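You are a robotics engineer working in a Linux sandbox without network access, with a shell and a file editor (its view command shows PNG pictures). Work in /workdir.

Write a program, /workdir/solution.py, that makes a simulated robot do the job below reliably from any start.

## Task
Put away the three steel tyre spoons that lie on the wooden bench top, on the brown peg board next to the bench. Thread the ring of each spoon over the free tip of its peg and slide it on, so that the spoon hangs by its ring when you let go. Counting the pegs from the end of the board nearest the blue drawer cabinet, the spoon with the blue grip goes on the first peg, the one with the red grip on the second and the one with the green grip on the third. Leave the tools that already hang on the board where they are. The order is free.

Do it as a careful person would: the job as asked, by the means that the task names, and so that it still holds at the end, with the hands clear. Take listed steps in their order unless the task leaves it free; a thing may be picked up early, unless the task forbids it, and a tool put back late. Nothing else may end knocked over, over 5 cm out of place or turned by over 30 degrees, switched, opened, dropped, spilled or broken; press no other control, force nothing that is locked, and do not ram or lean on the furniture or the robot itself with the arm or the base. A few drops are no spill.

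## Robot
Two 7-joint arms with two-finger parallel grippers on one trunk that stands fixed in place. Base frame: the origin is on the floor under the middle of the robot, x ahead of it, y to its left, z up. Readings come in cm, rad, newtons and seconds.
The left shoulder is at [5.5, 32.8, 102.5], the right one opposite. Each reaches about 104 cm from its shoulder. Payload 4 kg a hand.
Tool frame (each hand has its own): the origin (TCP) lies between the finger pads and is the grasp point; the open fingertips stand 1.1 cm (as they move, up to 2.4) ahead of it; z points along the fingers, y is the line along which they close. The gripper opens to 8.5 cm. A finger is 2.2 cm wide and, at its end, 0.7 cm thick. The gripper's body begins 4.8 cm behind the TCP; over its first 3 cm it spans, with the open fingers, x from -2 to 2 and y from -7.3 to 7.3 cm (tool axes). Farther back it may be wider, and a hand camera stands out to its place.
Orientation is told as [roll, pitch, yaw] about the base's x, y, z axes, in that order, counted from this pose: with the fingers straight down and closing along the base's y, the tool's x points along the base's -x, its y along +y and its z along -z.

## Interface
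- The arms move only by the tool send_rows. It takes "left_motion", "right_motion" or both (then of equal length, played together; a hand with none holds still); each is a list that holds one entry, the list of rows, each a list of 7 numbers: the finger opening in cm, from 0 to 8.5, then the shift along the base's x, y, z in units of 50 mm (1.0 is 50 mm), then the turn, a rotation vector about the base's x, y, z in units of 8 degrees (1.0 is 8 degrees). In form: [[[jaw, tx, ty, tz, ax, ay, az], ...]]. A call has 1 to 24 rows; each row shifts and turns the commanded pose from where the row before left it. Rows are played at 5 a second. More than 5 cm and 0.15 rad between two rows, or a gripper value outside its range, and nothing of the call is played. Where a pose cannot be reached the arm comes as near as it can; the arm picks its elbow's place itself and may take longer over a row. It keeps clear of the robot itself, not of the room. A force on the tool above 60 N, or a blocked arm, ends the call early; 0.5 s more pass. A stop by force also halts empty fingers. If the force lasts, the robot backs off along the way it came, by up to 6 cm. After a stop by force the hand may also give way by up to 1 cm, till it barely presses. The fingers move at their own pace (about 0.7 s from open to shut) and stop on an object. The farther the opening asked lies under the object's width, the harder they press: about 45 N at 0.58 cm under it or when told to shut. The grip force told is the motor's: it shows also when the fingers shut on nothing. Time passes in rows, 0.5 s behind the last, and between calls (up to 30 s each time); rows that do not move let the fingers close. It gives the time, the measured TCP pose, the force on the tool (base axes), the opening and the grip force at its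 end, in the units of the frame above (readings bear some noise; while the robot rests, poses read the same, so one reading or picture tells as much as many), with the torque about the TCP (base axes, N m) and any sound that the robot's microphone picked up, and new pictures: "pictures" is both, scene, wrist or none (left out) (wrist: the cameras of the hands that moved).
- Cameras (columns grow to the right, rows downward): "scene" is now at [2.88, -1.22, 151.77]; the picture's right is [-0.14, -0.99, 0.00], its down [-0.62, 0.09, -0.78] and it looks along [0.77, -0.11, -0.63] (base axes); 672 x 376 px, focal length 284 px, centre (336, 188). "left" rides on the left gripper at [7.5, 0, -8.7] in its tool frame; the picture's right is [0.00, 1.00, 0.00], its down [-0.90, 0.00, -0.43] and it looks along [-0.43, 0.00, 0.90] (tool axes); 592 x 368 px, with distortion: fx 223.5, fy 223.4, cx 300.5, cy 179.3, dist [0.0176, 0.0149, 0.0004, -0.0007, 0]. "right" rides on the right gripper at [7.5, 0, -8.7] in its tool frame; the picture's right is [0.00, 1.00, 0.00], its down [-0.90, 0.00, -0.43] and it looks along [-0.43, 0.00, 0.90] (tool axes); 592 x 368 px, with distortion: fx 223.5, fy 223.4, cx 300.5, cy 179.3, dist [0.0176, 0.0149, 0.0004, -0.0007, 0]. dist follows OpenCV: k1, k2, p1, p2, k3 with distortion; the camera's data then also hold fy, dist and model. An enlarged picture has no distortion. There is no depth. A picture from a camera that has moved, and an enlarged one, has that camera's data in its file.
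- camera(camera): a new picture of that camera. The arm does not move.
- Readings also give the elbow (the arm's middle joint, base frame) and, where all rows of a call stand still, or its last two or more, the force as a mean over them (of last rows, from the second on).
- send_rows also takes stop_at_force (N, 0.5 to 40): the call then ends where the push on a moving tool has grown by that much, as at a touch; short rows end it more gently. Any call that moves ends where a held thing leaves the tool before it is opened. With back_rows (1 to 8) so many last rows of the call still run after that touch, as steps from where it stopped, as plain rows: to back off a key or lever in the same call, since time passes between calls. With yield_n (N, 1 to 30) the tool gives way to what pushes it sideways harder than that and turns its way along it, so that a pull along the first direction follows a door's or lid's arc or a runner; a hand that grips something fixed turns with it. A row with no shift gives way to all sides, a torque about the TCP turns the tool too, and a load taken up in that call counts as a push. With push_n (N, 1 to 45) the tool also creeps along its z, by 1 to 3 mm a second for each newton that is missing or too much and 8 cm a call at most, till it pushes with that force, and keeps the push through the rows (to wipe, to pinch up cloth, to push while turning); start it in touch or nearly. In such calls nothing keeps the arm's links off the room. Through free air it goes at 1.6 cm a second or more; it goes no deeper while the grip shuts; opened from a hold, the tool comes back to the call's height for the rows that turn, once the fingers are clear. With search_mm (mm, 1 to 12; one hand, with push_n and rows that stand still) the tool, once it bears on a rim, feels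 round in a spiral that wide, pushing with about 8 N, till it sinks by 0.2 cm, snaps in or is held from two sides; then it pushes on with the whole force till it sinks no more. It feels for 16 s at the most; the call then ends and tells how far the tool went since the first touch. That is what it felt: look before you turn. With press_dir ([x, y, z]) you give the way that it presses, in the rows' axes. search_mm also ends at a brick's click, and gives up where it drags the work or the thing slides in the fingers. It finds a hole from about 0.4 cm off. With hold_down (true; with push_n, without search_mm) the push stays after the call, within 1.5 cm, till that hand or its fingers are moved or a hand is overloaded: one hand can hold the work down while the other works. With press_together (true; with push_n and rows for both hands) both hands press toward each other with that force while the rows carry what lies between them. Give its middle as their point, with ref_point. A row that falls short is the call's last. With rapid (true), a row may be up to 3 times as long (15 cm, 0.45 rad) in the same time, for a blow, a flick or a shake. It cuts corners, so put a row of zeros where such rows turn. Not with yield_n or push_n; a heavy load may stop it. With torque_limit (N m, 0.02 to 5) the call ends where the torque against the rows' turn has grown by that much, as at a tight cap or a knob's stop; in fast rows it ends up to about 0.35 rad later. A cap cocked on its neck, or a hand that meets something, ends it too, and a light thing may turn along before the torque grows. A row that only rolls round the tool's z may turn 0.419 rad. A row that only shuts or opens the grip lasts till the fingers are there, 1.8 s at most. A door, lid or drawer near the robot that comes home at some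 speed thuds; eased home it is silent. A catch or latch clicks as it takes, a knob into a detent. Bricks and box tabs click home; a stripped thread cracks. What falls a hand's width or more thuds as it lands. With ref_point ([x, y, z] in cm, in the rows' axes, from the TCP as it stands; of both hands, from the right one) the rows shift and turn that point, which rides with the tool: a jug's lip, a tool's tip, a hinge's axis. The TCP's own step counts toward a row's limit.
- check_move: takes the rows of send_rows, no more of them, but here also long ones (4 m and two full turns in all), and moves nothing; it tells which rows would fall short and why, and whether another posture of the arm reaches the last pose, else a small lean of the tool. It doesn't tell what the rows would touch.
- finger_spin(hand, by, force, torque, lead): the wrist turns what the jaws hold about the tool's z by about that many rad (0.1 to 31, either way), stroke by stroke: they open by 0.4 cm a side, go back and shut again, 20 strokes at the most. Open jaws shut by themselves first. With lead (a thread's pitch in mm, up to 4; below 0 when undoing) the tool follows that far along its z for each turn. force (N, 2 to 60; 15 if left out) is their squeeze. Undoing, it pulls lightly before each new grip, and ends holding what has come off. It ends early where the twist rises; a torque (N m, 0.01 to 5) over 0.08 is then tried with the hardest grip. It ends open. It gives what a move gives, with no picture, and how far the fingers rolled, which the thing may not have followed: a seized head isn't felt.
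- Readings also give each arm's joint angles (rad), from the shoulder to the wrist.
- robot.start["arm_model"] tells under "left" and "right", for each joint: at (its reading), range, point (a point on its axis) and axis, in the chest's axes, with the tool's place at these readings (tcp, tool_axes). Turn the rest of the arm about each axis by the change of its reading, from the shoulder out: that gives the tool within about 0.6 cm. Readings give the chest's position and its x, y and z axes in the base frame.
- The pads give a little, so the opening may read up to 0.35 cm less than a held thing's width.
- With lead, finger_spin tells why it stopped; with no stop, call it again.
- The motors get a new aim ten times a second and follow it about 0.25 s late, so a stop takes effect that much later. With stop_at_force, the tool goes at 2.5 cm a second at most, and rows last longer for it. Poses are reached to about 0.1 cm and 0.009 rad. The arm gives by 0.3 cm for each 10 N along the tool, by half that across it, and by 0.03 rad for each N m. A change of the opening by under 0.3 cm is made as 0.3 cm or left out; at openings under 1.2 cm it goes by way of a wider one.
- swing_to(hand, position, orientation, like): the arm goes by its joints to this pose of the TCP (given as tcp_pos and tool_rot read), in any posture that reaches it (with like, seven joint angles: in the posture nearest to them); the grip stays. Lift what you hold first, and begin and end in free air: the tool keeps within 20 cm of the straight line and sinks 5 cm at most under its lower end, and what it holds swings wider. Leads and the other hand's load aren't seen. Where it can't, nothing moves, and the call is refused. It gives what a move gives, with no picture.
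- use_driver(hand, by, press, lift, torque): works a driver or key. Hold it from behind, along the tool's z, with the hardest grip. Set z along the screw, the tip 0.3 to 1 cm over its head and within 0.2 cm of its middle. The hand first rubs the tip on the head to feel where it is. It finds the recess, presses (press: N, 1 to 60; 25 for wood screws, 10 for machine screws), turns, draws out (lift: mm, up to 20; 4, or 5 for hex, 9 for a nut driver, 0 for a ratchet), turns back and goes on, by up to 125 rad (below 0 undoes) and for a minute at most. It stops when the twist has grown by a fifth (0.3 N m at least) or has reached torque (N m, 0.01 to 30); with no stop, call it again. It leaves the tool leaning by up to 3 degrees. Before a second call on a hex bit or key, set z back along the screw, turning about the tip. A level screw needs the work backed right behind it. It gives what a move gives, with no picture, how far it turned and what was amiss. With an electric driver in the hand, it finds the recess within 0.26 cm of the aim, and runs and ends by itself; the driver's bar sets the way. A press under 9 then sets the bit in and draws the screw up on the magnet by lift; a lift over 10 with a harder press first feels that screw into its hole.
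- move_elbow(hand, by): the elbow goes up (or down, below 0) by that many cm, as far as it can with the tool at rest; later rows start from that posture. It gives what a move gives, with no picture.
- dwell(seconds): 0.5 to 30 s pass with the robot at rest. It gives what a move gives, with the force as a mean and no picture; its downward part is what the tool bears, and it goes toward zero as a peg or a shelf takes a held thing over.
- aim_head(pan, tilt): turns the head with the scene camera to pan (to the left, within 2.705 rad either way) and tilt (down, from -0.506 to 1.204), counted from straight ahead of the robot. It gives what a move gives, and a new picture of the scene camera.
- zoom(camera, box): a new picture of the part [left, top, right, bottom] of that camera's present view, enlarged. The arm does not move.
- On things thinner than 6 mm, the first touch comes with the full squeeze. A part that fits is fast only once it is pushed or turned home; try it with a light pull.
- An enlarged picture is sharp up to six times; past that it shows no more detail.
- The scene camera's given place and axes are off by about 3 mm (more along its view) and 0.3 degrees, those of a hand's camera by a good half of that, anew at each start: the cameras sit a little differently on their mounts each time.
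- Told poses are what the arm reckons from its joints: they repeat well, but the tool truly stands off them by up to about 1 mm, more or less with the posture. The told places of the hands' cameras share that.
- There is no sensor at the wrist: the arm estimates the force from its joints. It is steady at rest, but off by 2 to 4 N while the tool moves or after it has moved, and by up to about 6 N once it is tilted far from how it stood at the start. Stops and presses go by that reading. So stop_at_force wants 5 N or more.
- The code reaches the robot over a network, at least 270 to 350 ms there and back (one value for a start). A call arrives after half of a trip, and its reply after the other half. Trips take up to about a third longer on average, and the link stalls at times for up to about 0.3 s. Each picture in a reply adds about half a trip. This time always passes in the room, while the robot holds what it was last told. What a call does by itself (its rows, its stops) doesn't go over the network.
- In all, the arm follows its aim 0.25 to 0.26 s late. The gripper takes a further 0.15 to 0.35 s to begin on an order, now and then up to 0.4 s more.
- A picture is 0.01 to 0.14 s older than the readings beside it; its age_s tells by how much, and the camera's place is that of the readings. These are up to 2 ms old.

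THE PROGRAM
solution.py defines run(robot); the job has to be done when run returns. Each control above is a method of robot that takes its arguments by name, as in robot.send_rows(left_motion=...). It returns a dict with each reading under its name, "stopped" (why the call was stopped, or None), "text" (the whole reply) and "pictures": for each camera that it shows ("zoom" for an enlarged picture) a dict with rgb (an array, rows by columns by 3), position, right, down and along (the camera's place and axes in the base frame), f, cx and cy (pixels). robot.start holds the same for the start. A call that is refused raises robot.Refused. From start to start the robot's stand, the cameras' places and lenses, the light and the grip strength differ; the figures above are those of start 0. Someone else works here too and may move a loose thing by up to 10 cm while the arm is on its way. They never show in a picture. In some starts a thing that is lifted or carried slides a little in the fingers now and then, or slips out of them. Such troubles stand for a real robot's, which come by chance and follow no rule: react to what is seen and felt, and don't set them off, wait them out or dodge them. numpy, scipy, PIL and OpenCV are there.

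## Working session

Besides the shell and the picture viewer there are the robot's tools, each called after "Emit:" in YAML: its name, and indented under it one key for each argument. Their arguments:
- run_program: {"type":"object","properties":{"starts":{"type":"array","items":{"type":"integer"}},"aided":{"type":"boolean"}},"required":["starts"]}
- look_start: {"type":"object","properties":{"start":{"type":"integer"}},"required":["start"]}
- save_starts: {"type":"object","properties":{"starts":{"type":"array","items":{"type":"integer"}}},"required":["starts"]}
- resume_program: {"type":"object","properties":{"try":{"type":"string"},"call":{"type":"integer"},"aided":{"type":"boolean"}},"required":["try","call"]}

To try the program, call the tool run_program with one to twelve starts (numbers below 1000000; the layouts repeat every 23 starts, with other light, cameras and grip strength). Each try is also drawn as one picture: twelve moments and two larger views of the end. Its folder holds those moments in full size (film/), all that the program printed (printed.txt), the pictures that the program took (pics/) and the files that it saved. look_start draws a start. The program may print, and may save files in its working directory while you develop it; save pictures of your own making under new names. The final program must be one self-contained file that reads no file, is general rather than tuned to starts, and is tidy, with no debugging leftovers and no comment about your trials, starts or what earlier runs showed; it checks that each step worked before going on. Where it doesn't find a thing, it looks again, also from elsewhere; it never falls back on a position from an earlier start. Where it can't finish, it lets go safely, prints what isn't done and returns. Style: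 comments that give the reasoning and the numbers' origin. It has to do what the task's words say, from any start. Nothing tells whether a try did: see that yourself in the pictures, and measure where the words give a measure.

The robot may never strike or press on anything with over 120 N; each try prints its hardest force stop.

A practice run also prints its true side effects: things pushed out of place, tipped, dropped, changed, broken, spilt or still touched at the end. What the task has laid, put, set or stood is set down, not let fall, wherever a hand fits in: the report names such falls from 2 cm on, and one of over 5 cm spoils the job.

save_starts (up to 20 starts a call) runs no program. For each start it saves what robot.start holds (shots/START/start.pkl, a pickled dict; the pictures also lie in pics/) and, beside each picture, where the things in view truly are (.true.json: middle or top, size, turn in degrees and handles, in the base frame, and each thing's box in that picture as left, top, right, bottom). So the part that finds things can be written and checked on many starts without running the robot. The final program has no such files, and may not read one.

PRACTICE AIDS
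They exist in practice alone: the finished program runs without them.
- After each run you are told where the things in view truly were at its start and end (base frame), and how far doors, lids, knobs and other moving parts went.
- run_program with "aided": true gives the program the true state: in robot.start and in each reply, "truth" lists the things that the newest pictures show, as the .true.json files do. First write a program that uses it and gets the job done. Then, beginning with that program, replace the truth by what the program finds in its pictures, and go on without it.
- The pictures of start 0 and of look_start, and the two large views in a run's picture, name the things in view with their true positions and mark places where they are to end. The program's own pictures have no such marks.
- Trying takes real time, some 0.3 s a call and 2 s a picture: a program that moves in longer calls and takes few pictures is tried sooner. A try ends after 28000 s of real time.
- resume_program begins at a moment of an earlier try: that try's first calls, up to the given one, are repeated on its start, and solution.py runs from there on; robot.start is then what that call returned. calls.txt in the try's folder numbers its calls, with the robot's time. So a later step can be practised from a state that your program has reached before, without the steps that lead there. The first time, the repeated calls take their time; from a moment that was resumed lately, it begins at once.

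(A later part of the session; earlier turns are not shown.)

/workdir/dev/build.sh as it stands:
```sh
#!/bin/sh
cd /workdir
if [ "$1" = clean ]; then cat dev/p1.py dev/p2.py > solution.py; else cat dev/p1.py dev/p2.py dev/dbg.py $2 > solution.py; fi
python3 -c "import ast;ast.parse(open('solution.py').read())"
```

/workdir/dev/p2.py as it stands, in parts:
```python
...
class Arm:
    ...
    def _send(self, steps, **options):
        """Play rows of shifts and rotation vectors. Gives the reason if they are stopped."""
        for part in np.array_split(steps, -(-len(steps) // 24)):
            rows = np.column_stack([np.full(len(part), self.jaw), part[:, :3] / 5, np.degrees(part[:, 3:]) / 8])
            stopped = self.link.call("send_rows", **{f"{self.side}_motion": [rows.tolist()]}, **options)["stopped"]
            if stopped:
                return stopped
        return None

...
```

```bash
cd /workdir; grep -n "locate\|>>\|best_hold" runs/016_start1/log.txt | cut -c1-170; cat runs/016_start1/printed.txt
```

```text
7:    locate ['blue'] -> ('ring', array([55.27, -3.1 , 87.17]), 'u', array([1.  , 0.01, 0.  ]))
11:    locate ['red'] -> ('ring', array([46.12, 21.6 , 87.21]), 'u', array([1.  , 0.01, 0.  ]))
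15:    locate ['green'] -> ('ring', array([ 28.68, -12.21,  86.78]), 'u', array([ 0.02, -1.  ,  0.  ]))
41:    locate ['red'] -> ('ring', array([46.22, 21.65, 87.07]), 'u', array([1.  , 0.01, 0.  ]))
66:    locate ['red'] -> ('ring', array([52.73, 45.2 , 86.58]), 'u', array([0.01, 1.  , 0.  ]))
79:    locate ['red'] -> ('ring', array([57.66, 45.26, 86.59]), 'u', array([0., 1., 0.]))
80:    best_hold [] -> None
81:    best_hold [] -> None
82:    best_hold [] -> None
95:    locate ['red'] -> ('ring', array([59.08, 43.87, 86.58]), 'u', array([0.44, 0.9 , 0.  ]))
96:    best_hold [] -> None
97:    best_hold [] -> None
98:    best_hold [] -> None
111:    locate ['red'] -> ('ring', array([55.35, 42.74, 86.58]), 'u', array([0.57, 0.82, 0.  ]))
112:    best_hold [] -> None
113:    best_hold [] -> None
114:    best_hold [] -> 12.2
139:    locate ['red'] -> ('ring', array([45.64, 19.85, 86.57]), 'u', array([0.6, 0.8, 0. ]))
140:    best_hold [] -> 8.2
185:    locate ['blue'] -> ('ring', array([55.74, -3.14, 86.62]), 'u', array([1.  , 0.01, 0.  ]))
192:>> blue spoon: it no longer lies where it did
199:    locate ['blue'] -> ('ring', array([56.31,  5.11, 86.62]), 'u', array([ 0.99, -0.12,  0.  ]))
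200:    best_hold [] -> 8.9
245:    locate ['green'] -> ('ring', array([ 28.76, -12.24,  86.59]), 'u', array([ 0.02, -1.  ,  0.  ]))
271:    locate ['green'] -> ('ring', array([54.77, 15.49, 86.7 ]), 'u', array([0.63, 0.78, 0.  ]))
283:    locate ['green'] -> ('ring', array([61.43, 15.79, 86.7 ]), 'u', array([0.61, 0.79, 0.  ]))
284:    best_hold [] -> None
285:    best_hold [] -> None
286:    best_hold [] -> None
298:    locate ['green'] -> ('ring', array([57.42, 14.18, 86.7 ]), 'u', array([0.69, 0.73, 0.  ]))
299:    best_hold [] -> None
300:    best_hold [] -> 13.6
324:    locate ['green'] -> ('ring', array([45.79, 20.22, 86.66]), 'u', array([0.6, 0.8, 0. ]))
325:    best_hold [] -> 8.2
376:>> The blue spoon hangs on peg 1.
377:>> The red spoon hangs on peg 2.
378:>> The green spoon hangs on peg 3.
blue spoon: it no longer lies where it did
The blue spoon hangs on peg 1.
The red spoon hangs on peg 2.
The green spoon hangs on peg 3.
```

```bash
cd /workdir; sed -n 76,140p runs/016_start1/log.txt | grep -v " camera \| zoom \| aim_head " | sed -e 's/send_rows/rows/; s/  */ /g' | cut -c1-190; sed -n 283,300p runs/016_start1/log.txt | grep -v " camera \| zoom \| aim_head " | sed -e 's/send_rows/rows/; s/  */ /g' | cut -c1-190
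```

```text
 lying red (array([57.66, 45.26, 86.59]), array([0., 1., 0.]))
 locate ['red'] -> ('ring', array([57.66, 45.26, 86.59]), 'u', array([0., 1., 0.]))
 best_hold [] -> None
 best_hold [] -> None
 best_hold [] -> None
62 rows l 125.6 [46.96, 29.24, 99.62] F [-1.9, 2.1, 0.4] w 4.2 0.1 q [-0.56 -0.03 -0.7 2.33 0.54 0.17 -0.67] 
63 rows l 127.8 [46.9, 29.3, 99.63] F [-2.0, 1.2, 0.2] w 0.0 29.4 q [-0.53 -0.04 -0.66 2.34 0.45 0.15 -0.56] 
64 rows l 133.9 [56.93, 29.24, 91.12] F [-1.6, 0.4, 1.8] w 0.0 28.9 q [-0.43 0.47 -0.71 2.22 2. 0.41 -2.01] 
65 rows l 137.7 [56.91, 29.22, 89.15] F [-1.3, 1.4, 0.3] w 0.0 28.8 q [-0.44 0.55 -0.76 2.24 2.13 0.51 -2.12] stopped in row 15 (left hand): the force on the tool changed by as much as was a
66 rows l 140.5 [51.04, 29.17, 89.14] F [1.8, 0.7, 5.4] w 0.0 28.9 q [-0.51 0.5 -0.87 2.42 2.21 0.6 -2.26] 
67 rows l 143.8 [46.74, 29.27, 99.3] F [-0.6, 0.0, -0.2] w 0.0 28.5 q [-0.61 -0.03 -0.75 2.34 0.49 0.16 -0.61] 
68 rows l 145.6 [46.73, 29.28, 99.27] F [-0.8, 0.1, 0.0] w 4.25 0.0 q [-0.61 -0.03 -0.75 2.34 0.49 0.16 -0.61] 
69 rows l 146.8 [46.74, 29.3, 101.47] F [-2.3, 0.5, -0.8] w 4.25 0.1 q [-0.47 -0.09 -0.58 2.29 0.15 0.24 -0.27] 
70 rows l 149.9 [26.04, 51.92, 114.96] F [-1.3, 0.6, 0.5] w 4.25 0.1 q [-0.4 -0.11 0.32 1.62 0.03 1.62 0.72] 
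 lying red (array([59.08, 43.87, 86.58]), array([0.44, 0.9 , 0. ]))
 locate ['red'] -> ('ring', array([59.08, 43.87, 86.58]), 'u', array([0.44, 0.9 , 0. ]))
 best_hold [] -> None
 best_hold [] -> None
 best_hold [] -> None
73 rows r 157.1 [41.33, 29.59, 99.58] F [-0.7, 0.3, -0.4] w 8.51 0.0 q [ 1.25 0.93 -0.22 0.81 0.89 1.35 -1.54] 
74 rows r 159.3 [41.37, 29.55, 99.61] F [-1.2, 0.8, -1.0] w 0.0 28.7 q [ 1.25 0.93 -0.22 0.81 0.89 1.35 -1.54] 
75 rows r 165.3 [51.31, 29.48, 91.11] F [-0.9, 0.3, -0.7] w 0.0 29.0 q [ 1.12 1.08 -0.21 0.75 0.92 1.19 -1.5 ] 
76 rows r 169.2 [51.28, 29.47, 89.18] F [0.2, 0.8, -0.2] w 0.0 28.9 q [ 1.12 1.1 -0.2 0.78 0.93 1.15 -1.54] stopped in row 15 (right hand): the force on the tool changed by as much as was as
77 rows r 172.0 [45.43, 29.6, 89.17] F [2.9, 1.3, 2.1] w 0.0 28.8 q [ 1.2 1.04 -0.18 0.89 0.92 1.16 -1.64] 
78 rows r 174.0 [41.16, 29.39, 99.32] F [-0.3, 1.6, -2.7] w 0.0 28.3 q [ 1.26 0.93 -0.19 0.8 0.86 1.35 -1.54] 
79 rows r 176.0 [41.18, 29.41, 99.31] F [-0.2, 2.1, -1.5] w 4.16 0.0 q [ 1.26 0.93 -0.19 0.8 0.86 1.35 -1.54] 
80 rows r 177.4 [38.09, 24.04, 101.42] F [-0.2, 1.6, -1.3] w 4.16 0.1 q [ 1.25 0.75 -0.23 1.11 0.88 1.3 -1.67] 
81 rows r 182.2 [40.03, -38.17, 114.87] F [1.4, 2.0, 0.0] w 4.16 0.0 q [ 0.05 0.07 0.22 1.46 -0.01 1.62 0.17] 
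 lying red (array([55.35, 42.74, 86.58]), array([0.57, 0.82, 0. ]))
 locate ['red'] -> ('ring', array([55.35, 42.74, 86.58]), 'u', array([0.57, 0.82, 0. ]))
 best_hold [] -> None
 best_hold [] -> None
 best_hold [] -> 12.2
84 rows l 187.4 [48.34, 32.69, 100.59] F [-1.1, 1.3, 0.6] w 4.25 0.1 q [ 0.02 0.31 0.01 1.61 0. 1.22 -0.96] 
 lying red (array([54.66, 43.14, 86.36]), array([0.57, 0.82, 0. ]))
86 rows l 192.9 [47.75, 33.17, 90.28] F [-1.7, 1.8, 0.6] w 4.25 0.0 q [ 0. 0.42 0.02 1.82 -0.02 0.9 -0.94] 
 still_there [] -> ('ring', array([54.66, 43.08, 86.46]), 'u', array([0.57, 0.82, 0. ]))
88 rows l 194.7 [47.67, 33.04, 89.58] F [-0.8, 1.3, 0.0] w 4.25 0.1 q [ 0.01 0.43 0.02 1.84 -0.01 0.88 -0.95] 
89 rows l 197.4 [47.76, 33.02, 88.39] F [-1.2, 1.1, 2.2] w 4.25 0.0 q [ 0.01 0.45 0.02 1.86 -0.02 0.83 -0.94] stopped in row 10 (left hand): the force on the tool changed by as much as was a
90 rows l 198.6 [47.72, 33.05, 88.57] F [-1.0, 1.0, -0.9] w 4.25 0.1 q [ 0.01 0.45 0.02 1.85 -0.01 0.85 -0.95] 
 still_there [] -> ('ring', array([54.69, 43.1 , 86.48]), 'u', array([0.57, 0.82, 0. ]))
92 rows l 200.9 [47.73, 33.05, 88.6] F [-0.5, 1.5, -0.1] w 2.2 36.1 q [ 0.01 0.45 0.02 1.85 -0.01 0.85 -0.95] 
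93 rows l 202.3 [47.76, 33.07, 90.11] F [-1.1, 0.4, -2.4] w 2.2 35.6 q [ 0.01 0.42 0.02 1.83 -0.01 0.89 -0.95] 
94 rows l 205.9 [37.68, 10.38, 91.12] F [-1.5, 1.0, -1.1] w 2.2 35.5 q [ 0.57 0.36 -0.06 1.9 0.03 0.89 -1.57] 
95 rows l 207.5 [37.71, 10.38, 89.2] F [-1.4, 1.0, -3.0] w 2.2 36.0 q [ 0.57 0.39 -0.06 1.93 0.03 0.83 -1.58] 
96 rows l 209.7 [37.7, 10.4, 88.62] F [-2.1, 0.4, -1.5] w 2.2 35.8 q [ 0.57 0.4 -0.06 1.94 0.03 0.81 -1.58] stopped in row 7 (left hand): the force on the tool changed by as much as was aske
97 rows l 211.5 [37.72, 10.38, 88.65] F [-0.5, 0.3, 0.7] w 4.25 0.1 q [ 0.57 0.4 -0.06 1.94 0.03 0.81 -1.58] 
98 rows l 212.9 [37.7, 10.43, 92.35] F [-3.4, 0.3, 0.4] w 4.25 0.0 q [ 0.57 0.34 -0.06 1.88 0.03 0.92 -1.57] 
99 rows l 214.5 [37.73, 10.41, 101.47] F [-3.2, 2.0, 1.2] w 4.25 0.0 q [ 0.57 0.23 -0.06 1.7 0.02 1.21 -1.56] 
100 rows l 218.2 [26.01, 52.06, 114.9] F [-0.9, -0.3, 0.0] w 4.25 0.1 q [ 0.09 -0.15 0.71 1.63 0.1 1.62 0.62] 
101 swing_to l 221.2 [25.99, 51.96, 115.0] F [-0.6, 0.8, 1.8] w 4.25 0.0 q [-0.61 -0.1 0.13 1.62 0.02 1.62 0.74] 
 lying red (array([45.64, 19.85, 86.57]), array([0.6, 0.8, 0. ]))
 locate ['red'] -> ('ring', array([45.64, 19.85, 86.57]), 'u', array([0.6, 0.8, 0. ]))
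 best_hold [] -> 8.2
 locate ['green'] -> ('ring', array([61.43, 15.79, 86.7 ]), 'u', array([0.61, 0.79, 0. ]))
 best_hold [] -> None
 best_hold [] -> None
 best_hold [] -> None
207 rows r 440.0 [36.43, -2.87, 99.73] F [-1.0, 0.4, -0.4] w 4.16 0.0 q [ 0.68 0.25 -0.66 2.07 1.06 0.99 -1.98] 
208 rows r 442.0 [36.44, -2.86, 99.78] F [-0.8, 0.2, -0.2] w 0.0 28.7 q [ 0.68 0.25 -0.66 2.07 1.06 0.99 -1.98] 
209 rows r 448.0 [46.47, -2.94, 91.28] F [-2.0, 1.5, -0.6] w 0.0 29.2 q [ 0.61 0.5 -0.48 2.06 1.42 0.8 -2.15] 
210 rows r 451.9 [46.41, -2.9, 89.12] F [-0.1, 0.9, -0.6] w 0.0 29.0 q [ 0.63 0.55 -0.46 2.08 1.5 0.8 -2.24] stopped in row 15 (right hand): the force on the tool changed by as much as was a
211 rows r 454.7 [40.65, -2.94, 89.09] F [2.5, 1.5, 5.2] w 0.0 26.1 q [ 0.74 0.51 -0.5 2.18 1.48 0.87 -2.4 ] 
212 rows r 456.9 [36.19, -2.84, 99.48] F [0.6, 0.4, -2.0] w 0.0 28.8 q [ 0.72 0.25 -0.62 2.07 1.06 0.99 -1.99] 
213 rows r 458.9 [36.21, -2.83, 99.45] F [0.5, 0.4, -2.1] w 4.25 0.0 q [ 0.72 0.25 -0.62 2.07 1.06 0.99 -1.99] 
214 rows r 462.6 [40.06, -38.09, 115.1] F [1.4, 1.8, -0.2] w 4.25 0.0 q [ 0.12 0.07 0.3 1.45 -0.02 1.62 0.17] 
 lying green (array([57.42, 14.18, 86.7 ]), array([0.68, 0.73, 0. ]))
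 locate ['green'] -> ('ring', array([57.42, 14.18, 86.7 ]), 'u', array([0.69, 0.73, 0. ]))
 best_hold [] -> None
 best_hold [] -> 13.6
```

```bash
cd /workdir; sed -n 140,186p runs/016_start1/log.txt | grep -v " camera \| zoom \| aim_head " | sed -e 's/send_rows/rows/; s/  */ /g' | cut -c1-170; ls runs/016_start1 | head -30; ls runs/016_start1/film
```

```text
 best_hold [] -> 8.2
104 rows r 227.5 [40.66, 13.37, 100.51] F [1.2, 1.1, 0.5] w 4.16 0.1 q [ 0.82 0.7 -0.24 0.99 0.16 1.47 -0.1 ] 
 lying red (array([44.98, 20.19, 86.48]), array([0.6, 0.8, 0. ]))
106 rows r 233.0 [39.98, 13.52, 90.3] F [0.8, 0.9, 1.1] w 4.16 0.0 q [ 0.82 0.76 -0.24 1.21 0.17 1.19 -0.14] 
 still_there [] -> ('ring', array([44.95, 20.11, 86.43]), 'u', array([0.6, 0.8, 0. ]))
108 rows r 234.7 [40.04, 13.63, 89.56] F [1.4, 0.8, 1.4] w 4.16 0.0 q [ 0.82 0.78 -0.24 1.22 0.18 1.17 -0.13] 
109 rows r 237.9 [40.08, 13.61, 88.21] F [-0.4, 1.1, 1.2] w 4.16 0.2 q [ 0.82 0.79 -0.23 1.23 0.18 1.14 -0.13] stopped in row 12 (right hand): the force on the tool chang
110 rows r 239.1 [40.06, 13.6, 88.46] F [0.1, 1.1, -1.3] w 4.16 0.1 q [ 0.82 0.79 -0.23 1.23 0.18 1.15 -0.13] 
 still_there [] -> ('ring', array([44.94, 20.11, 86.4 ]), 'u', array([0.6, 0.8, 0. ]))
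112 rows r 241.6 [40.05, 13.59, 88.44] F [0.1, 1.1, -1.6] w 2.4 35.6 q [ 0.82 0.79 -0.23 1.23 0.18 1.15 -0.13] 
113 rows r 243.2 [40.06, 13.59, 92.44] F [0.6, 1.1, -2.8] w 2.4 35.1 q [ 0.82 0.75 -0.24 1.17 0.17 1.24 -0.12] 
114 rows r 244.4 [40.19, 13.67, 92.38] F [-0.3, -0.1, -1.9] w 2.4 35.3 q [ 0.82 0.75 -0.24 1.17 0.17 1.24 -0.12] 
115 rows r 247.9 [40.22, 13.64, 103.46] F [-0.3, 4.6, -5.2] w 2.4 36.0 q [ 1.2 0.41 0.33 2.37 0.09 -0.93 -0.17] 
116 rows r 251.6 [40.17, 13.61, 132.01] F [1.1, 5.3, -5.8] w 2.4 35.7 q [ 1.25 0.01 0.31 2.13 -0.02 -0.71 0.01] 
 in_hand [ 8.1 -0.19 2.12] tilt -0.6 creep -0.03
118 rows r 256.3 [49.93, -40.0, 131.99] F [0.0, 4.0, -5.1] w 2.4 35.8 q [ 0.85 -0.59 0.74 2.39 -0.25 -0.58 0.62] 
119 rows r 258.3 [63.09, -45.49, 130.37] F [-1.8, 3.2, -4.5] w 2.4 35.4 q [ 1.5 -0.6 1.45 2.14 0.05 -0.65 0.56] 
 in_hand [ 8.13 -0.18 2.07] tilt -0.6 creep -0.07
121 rows r 260.7 [68.95, -45.47, 130.38] F [-1.2, 3.8, -3.8] w 2.4 35.8 q [ 1.73 -0.62 1.64 1.99 0.04 -0.64 0.59] 
 in_hand [ 8.1 -0.18 2.07] tilt -0.7 creep -0.09
 ring_miss [] -> [-0.04 -0.05 -0.07]
123 rows r 264.1 [73.12, -45.57, 129.9] F [-0.7, 3.0, -5.0] w 2.4 35.6 q [ 1.89 -0.68 1.75 1.89 0.04 -0.64 0.64] 
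 in_hand [ 8.08 -0.2 2.08] tilt -0.6 creep -0.07
 ring_miss [] -> [-0.03 0.04 0.05]
125 rows r 266.2 [74.29, -45.46, 129.95] F [0.1, 3.0, -4.7] w 2.4 35.3 q [ 1.89 -0.56 1.8 1.78 -0.09 -0.38 0.63] 
126 rows r 269.8 [74.39, -45.52, 129.05] F [-0.1, 3.3, -1.7] w 2.4 35.8 q [ 1.9 -0.58 1.81 1.8 -0.08 -0.42 0.63] stopped in row 14 (right hand): the force on the tool cha
 in_hand [ 8.09 -0.2 2.1 ] tilt -0.8 creep -0.08
 ring_miss [] -> [-0.04 0.01 -0.01]
128 rows r 272.1 [74.39, -45.53, 129.05] F [0.0, 3.5, -1.7] w 4.25 0.1 q [ 1.9 -0.58 1.81 1.8 -0.08 -0.42 0.63] 
129 rows r 273.9 [70.34, -45.43, 129.08] F [1.3, 2.9, -3.3] w 4.25 0.1 q [ 1.74 -0.54 1.68 1.91 -0.06 -0.44 0.59] 
130 rows r 275.8 [63.9, -45.39, 131.18] F [-0.5, 2.4, -2.0] w 8.51 0.1 q [ 1.37 -0.47 1.37 2. -0.07 -0.34 0.53] 
 hangs ['red'] -> True
132 rows r 278.4 [49.95, -40.02, 132.0] F [1.3, 2.0, -3.2] w 8.51 0.1 q [ 0.83 -0.57 0.73 2.39 -0.23 -0.58 0.58] 
 lying blue (array([55.74, -3.14, 86.62]), array([1. , 0.01, 0. ]))
 locate ['blue'] -> ('ring', array([55.74, -3.14, 86.62]), 'u', array([1. , 0.01, 0. ]))
135 swing_to r 287.7 [40.03, -38.0, 114.97] F [2.4, 1.7, -0.5] w 8.51 0.0 q [-0.06 0.07 0.09 1.46 -0. 1.62 0.16] 
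004.pkl
005.pkl
006.pkl
007.pkl
008.pkl
009.pkl
010.pkl
013.pkl
015.pkl
017.pkl
019.pkl
021.pkl
023.pkl
025.pkl
027.pkl
029.pkl
030.pkl
033.pkl
035.pkl
039.pkl
049.pkl
050.pkl
060.pkl
061.pkl
071.pkl
072.pkl
082.pkl
083.pkl
085.pkl
087.pkl
00_0s.png
01_28s.png
02_62s.png
03_98s.png
04_138s.png
05_184s.png
06_248s.png
07_320s.png
08_411s.png
09_459s.png
10_501s.png
11_569s.png
```

```bash
cd /workdir; cp dev/p1.py dev/p1_v4.py; cp dev/p2.py dev/p2_v4.py; dev/build.sh; tail -3 solution.py
```

```text
        pickle.dump({**R, **r}, open('%03d.pkl' % self.n, 'wb'))
    return r
Link.call = _c
```

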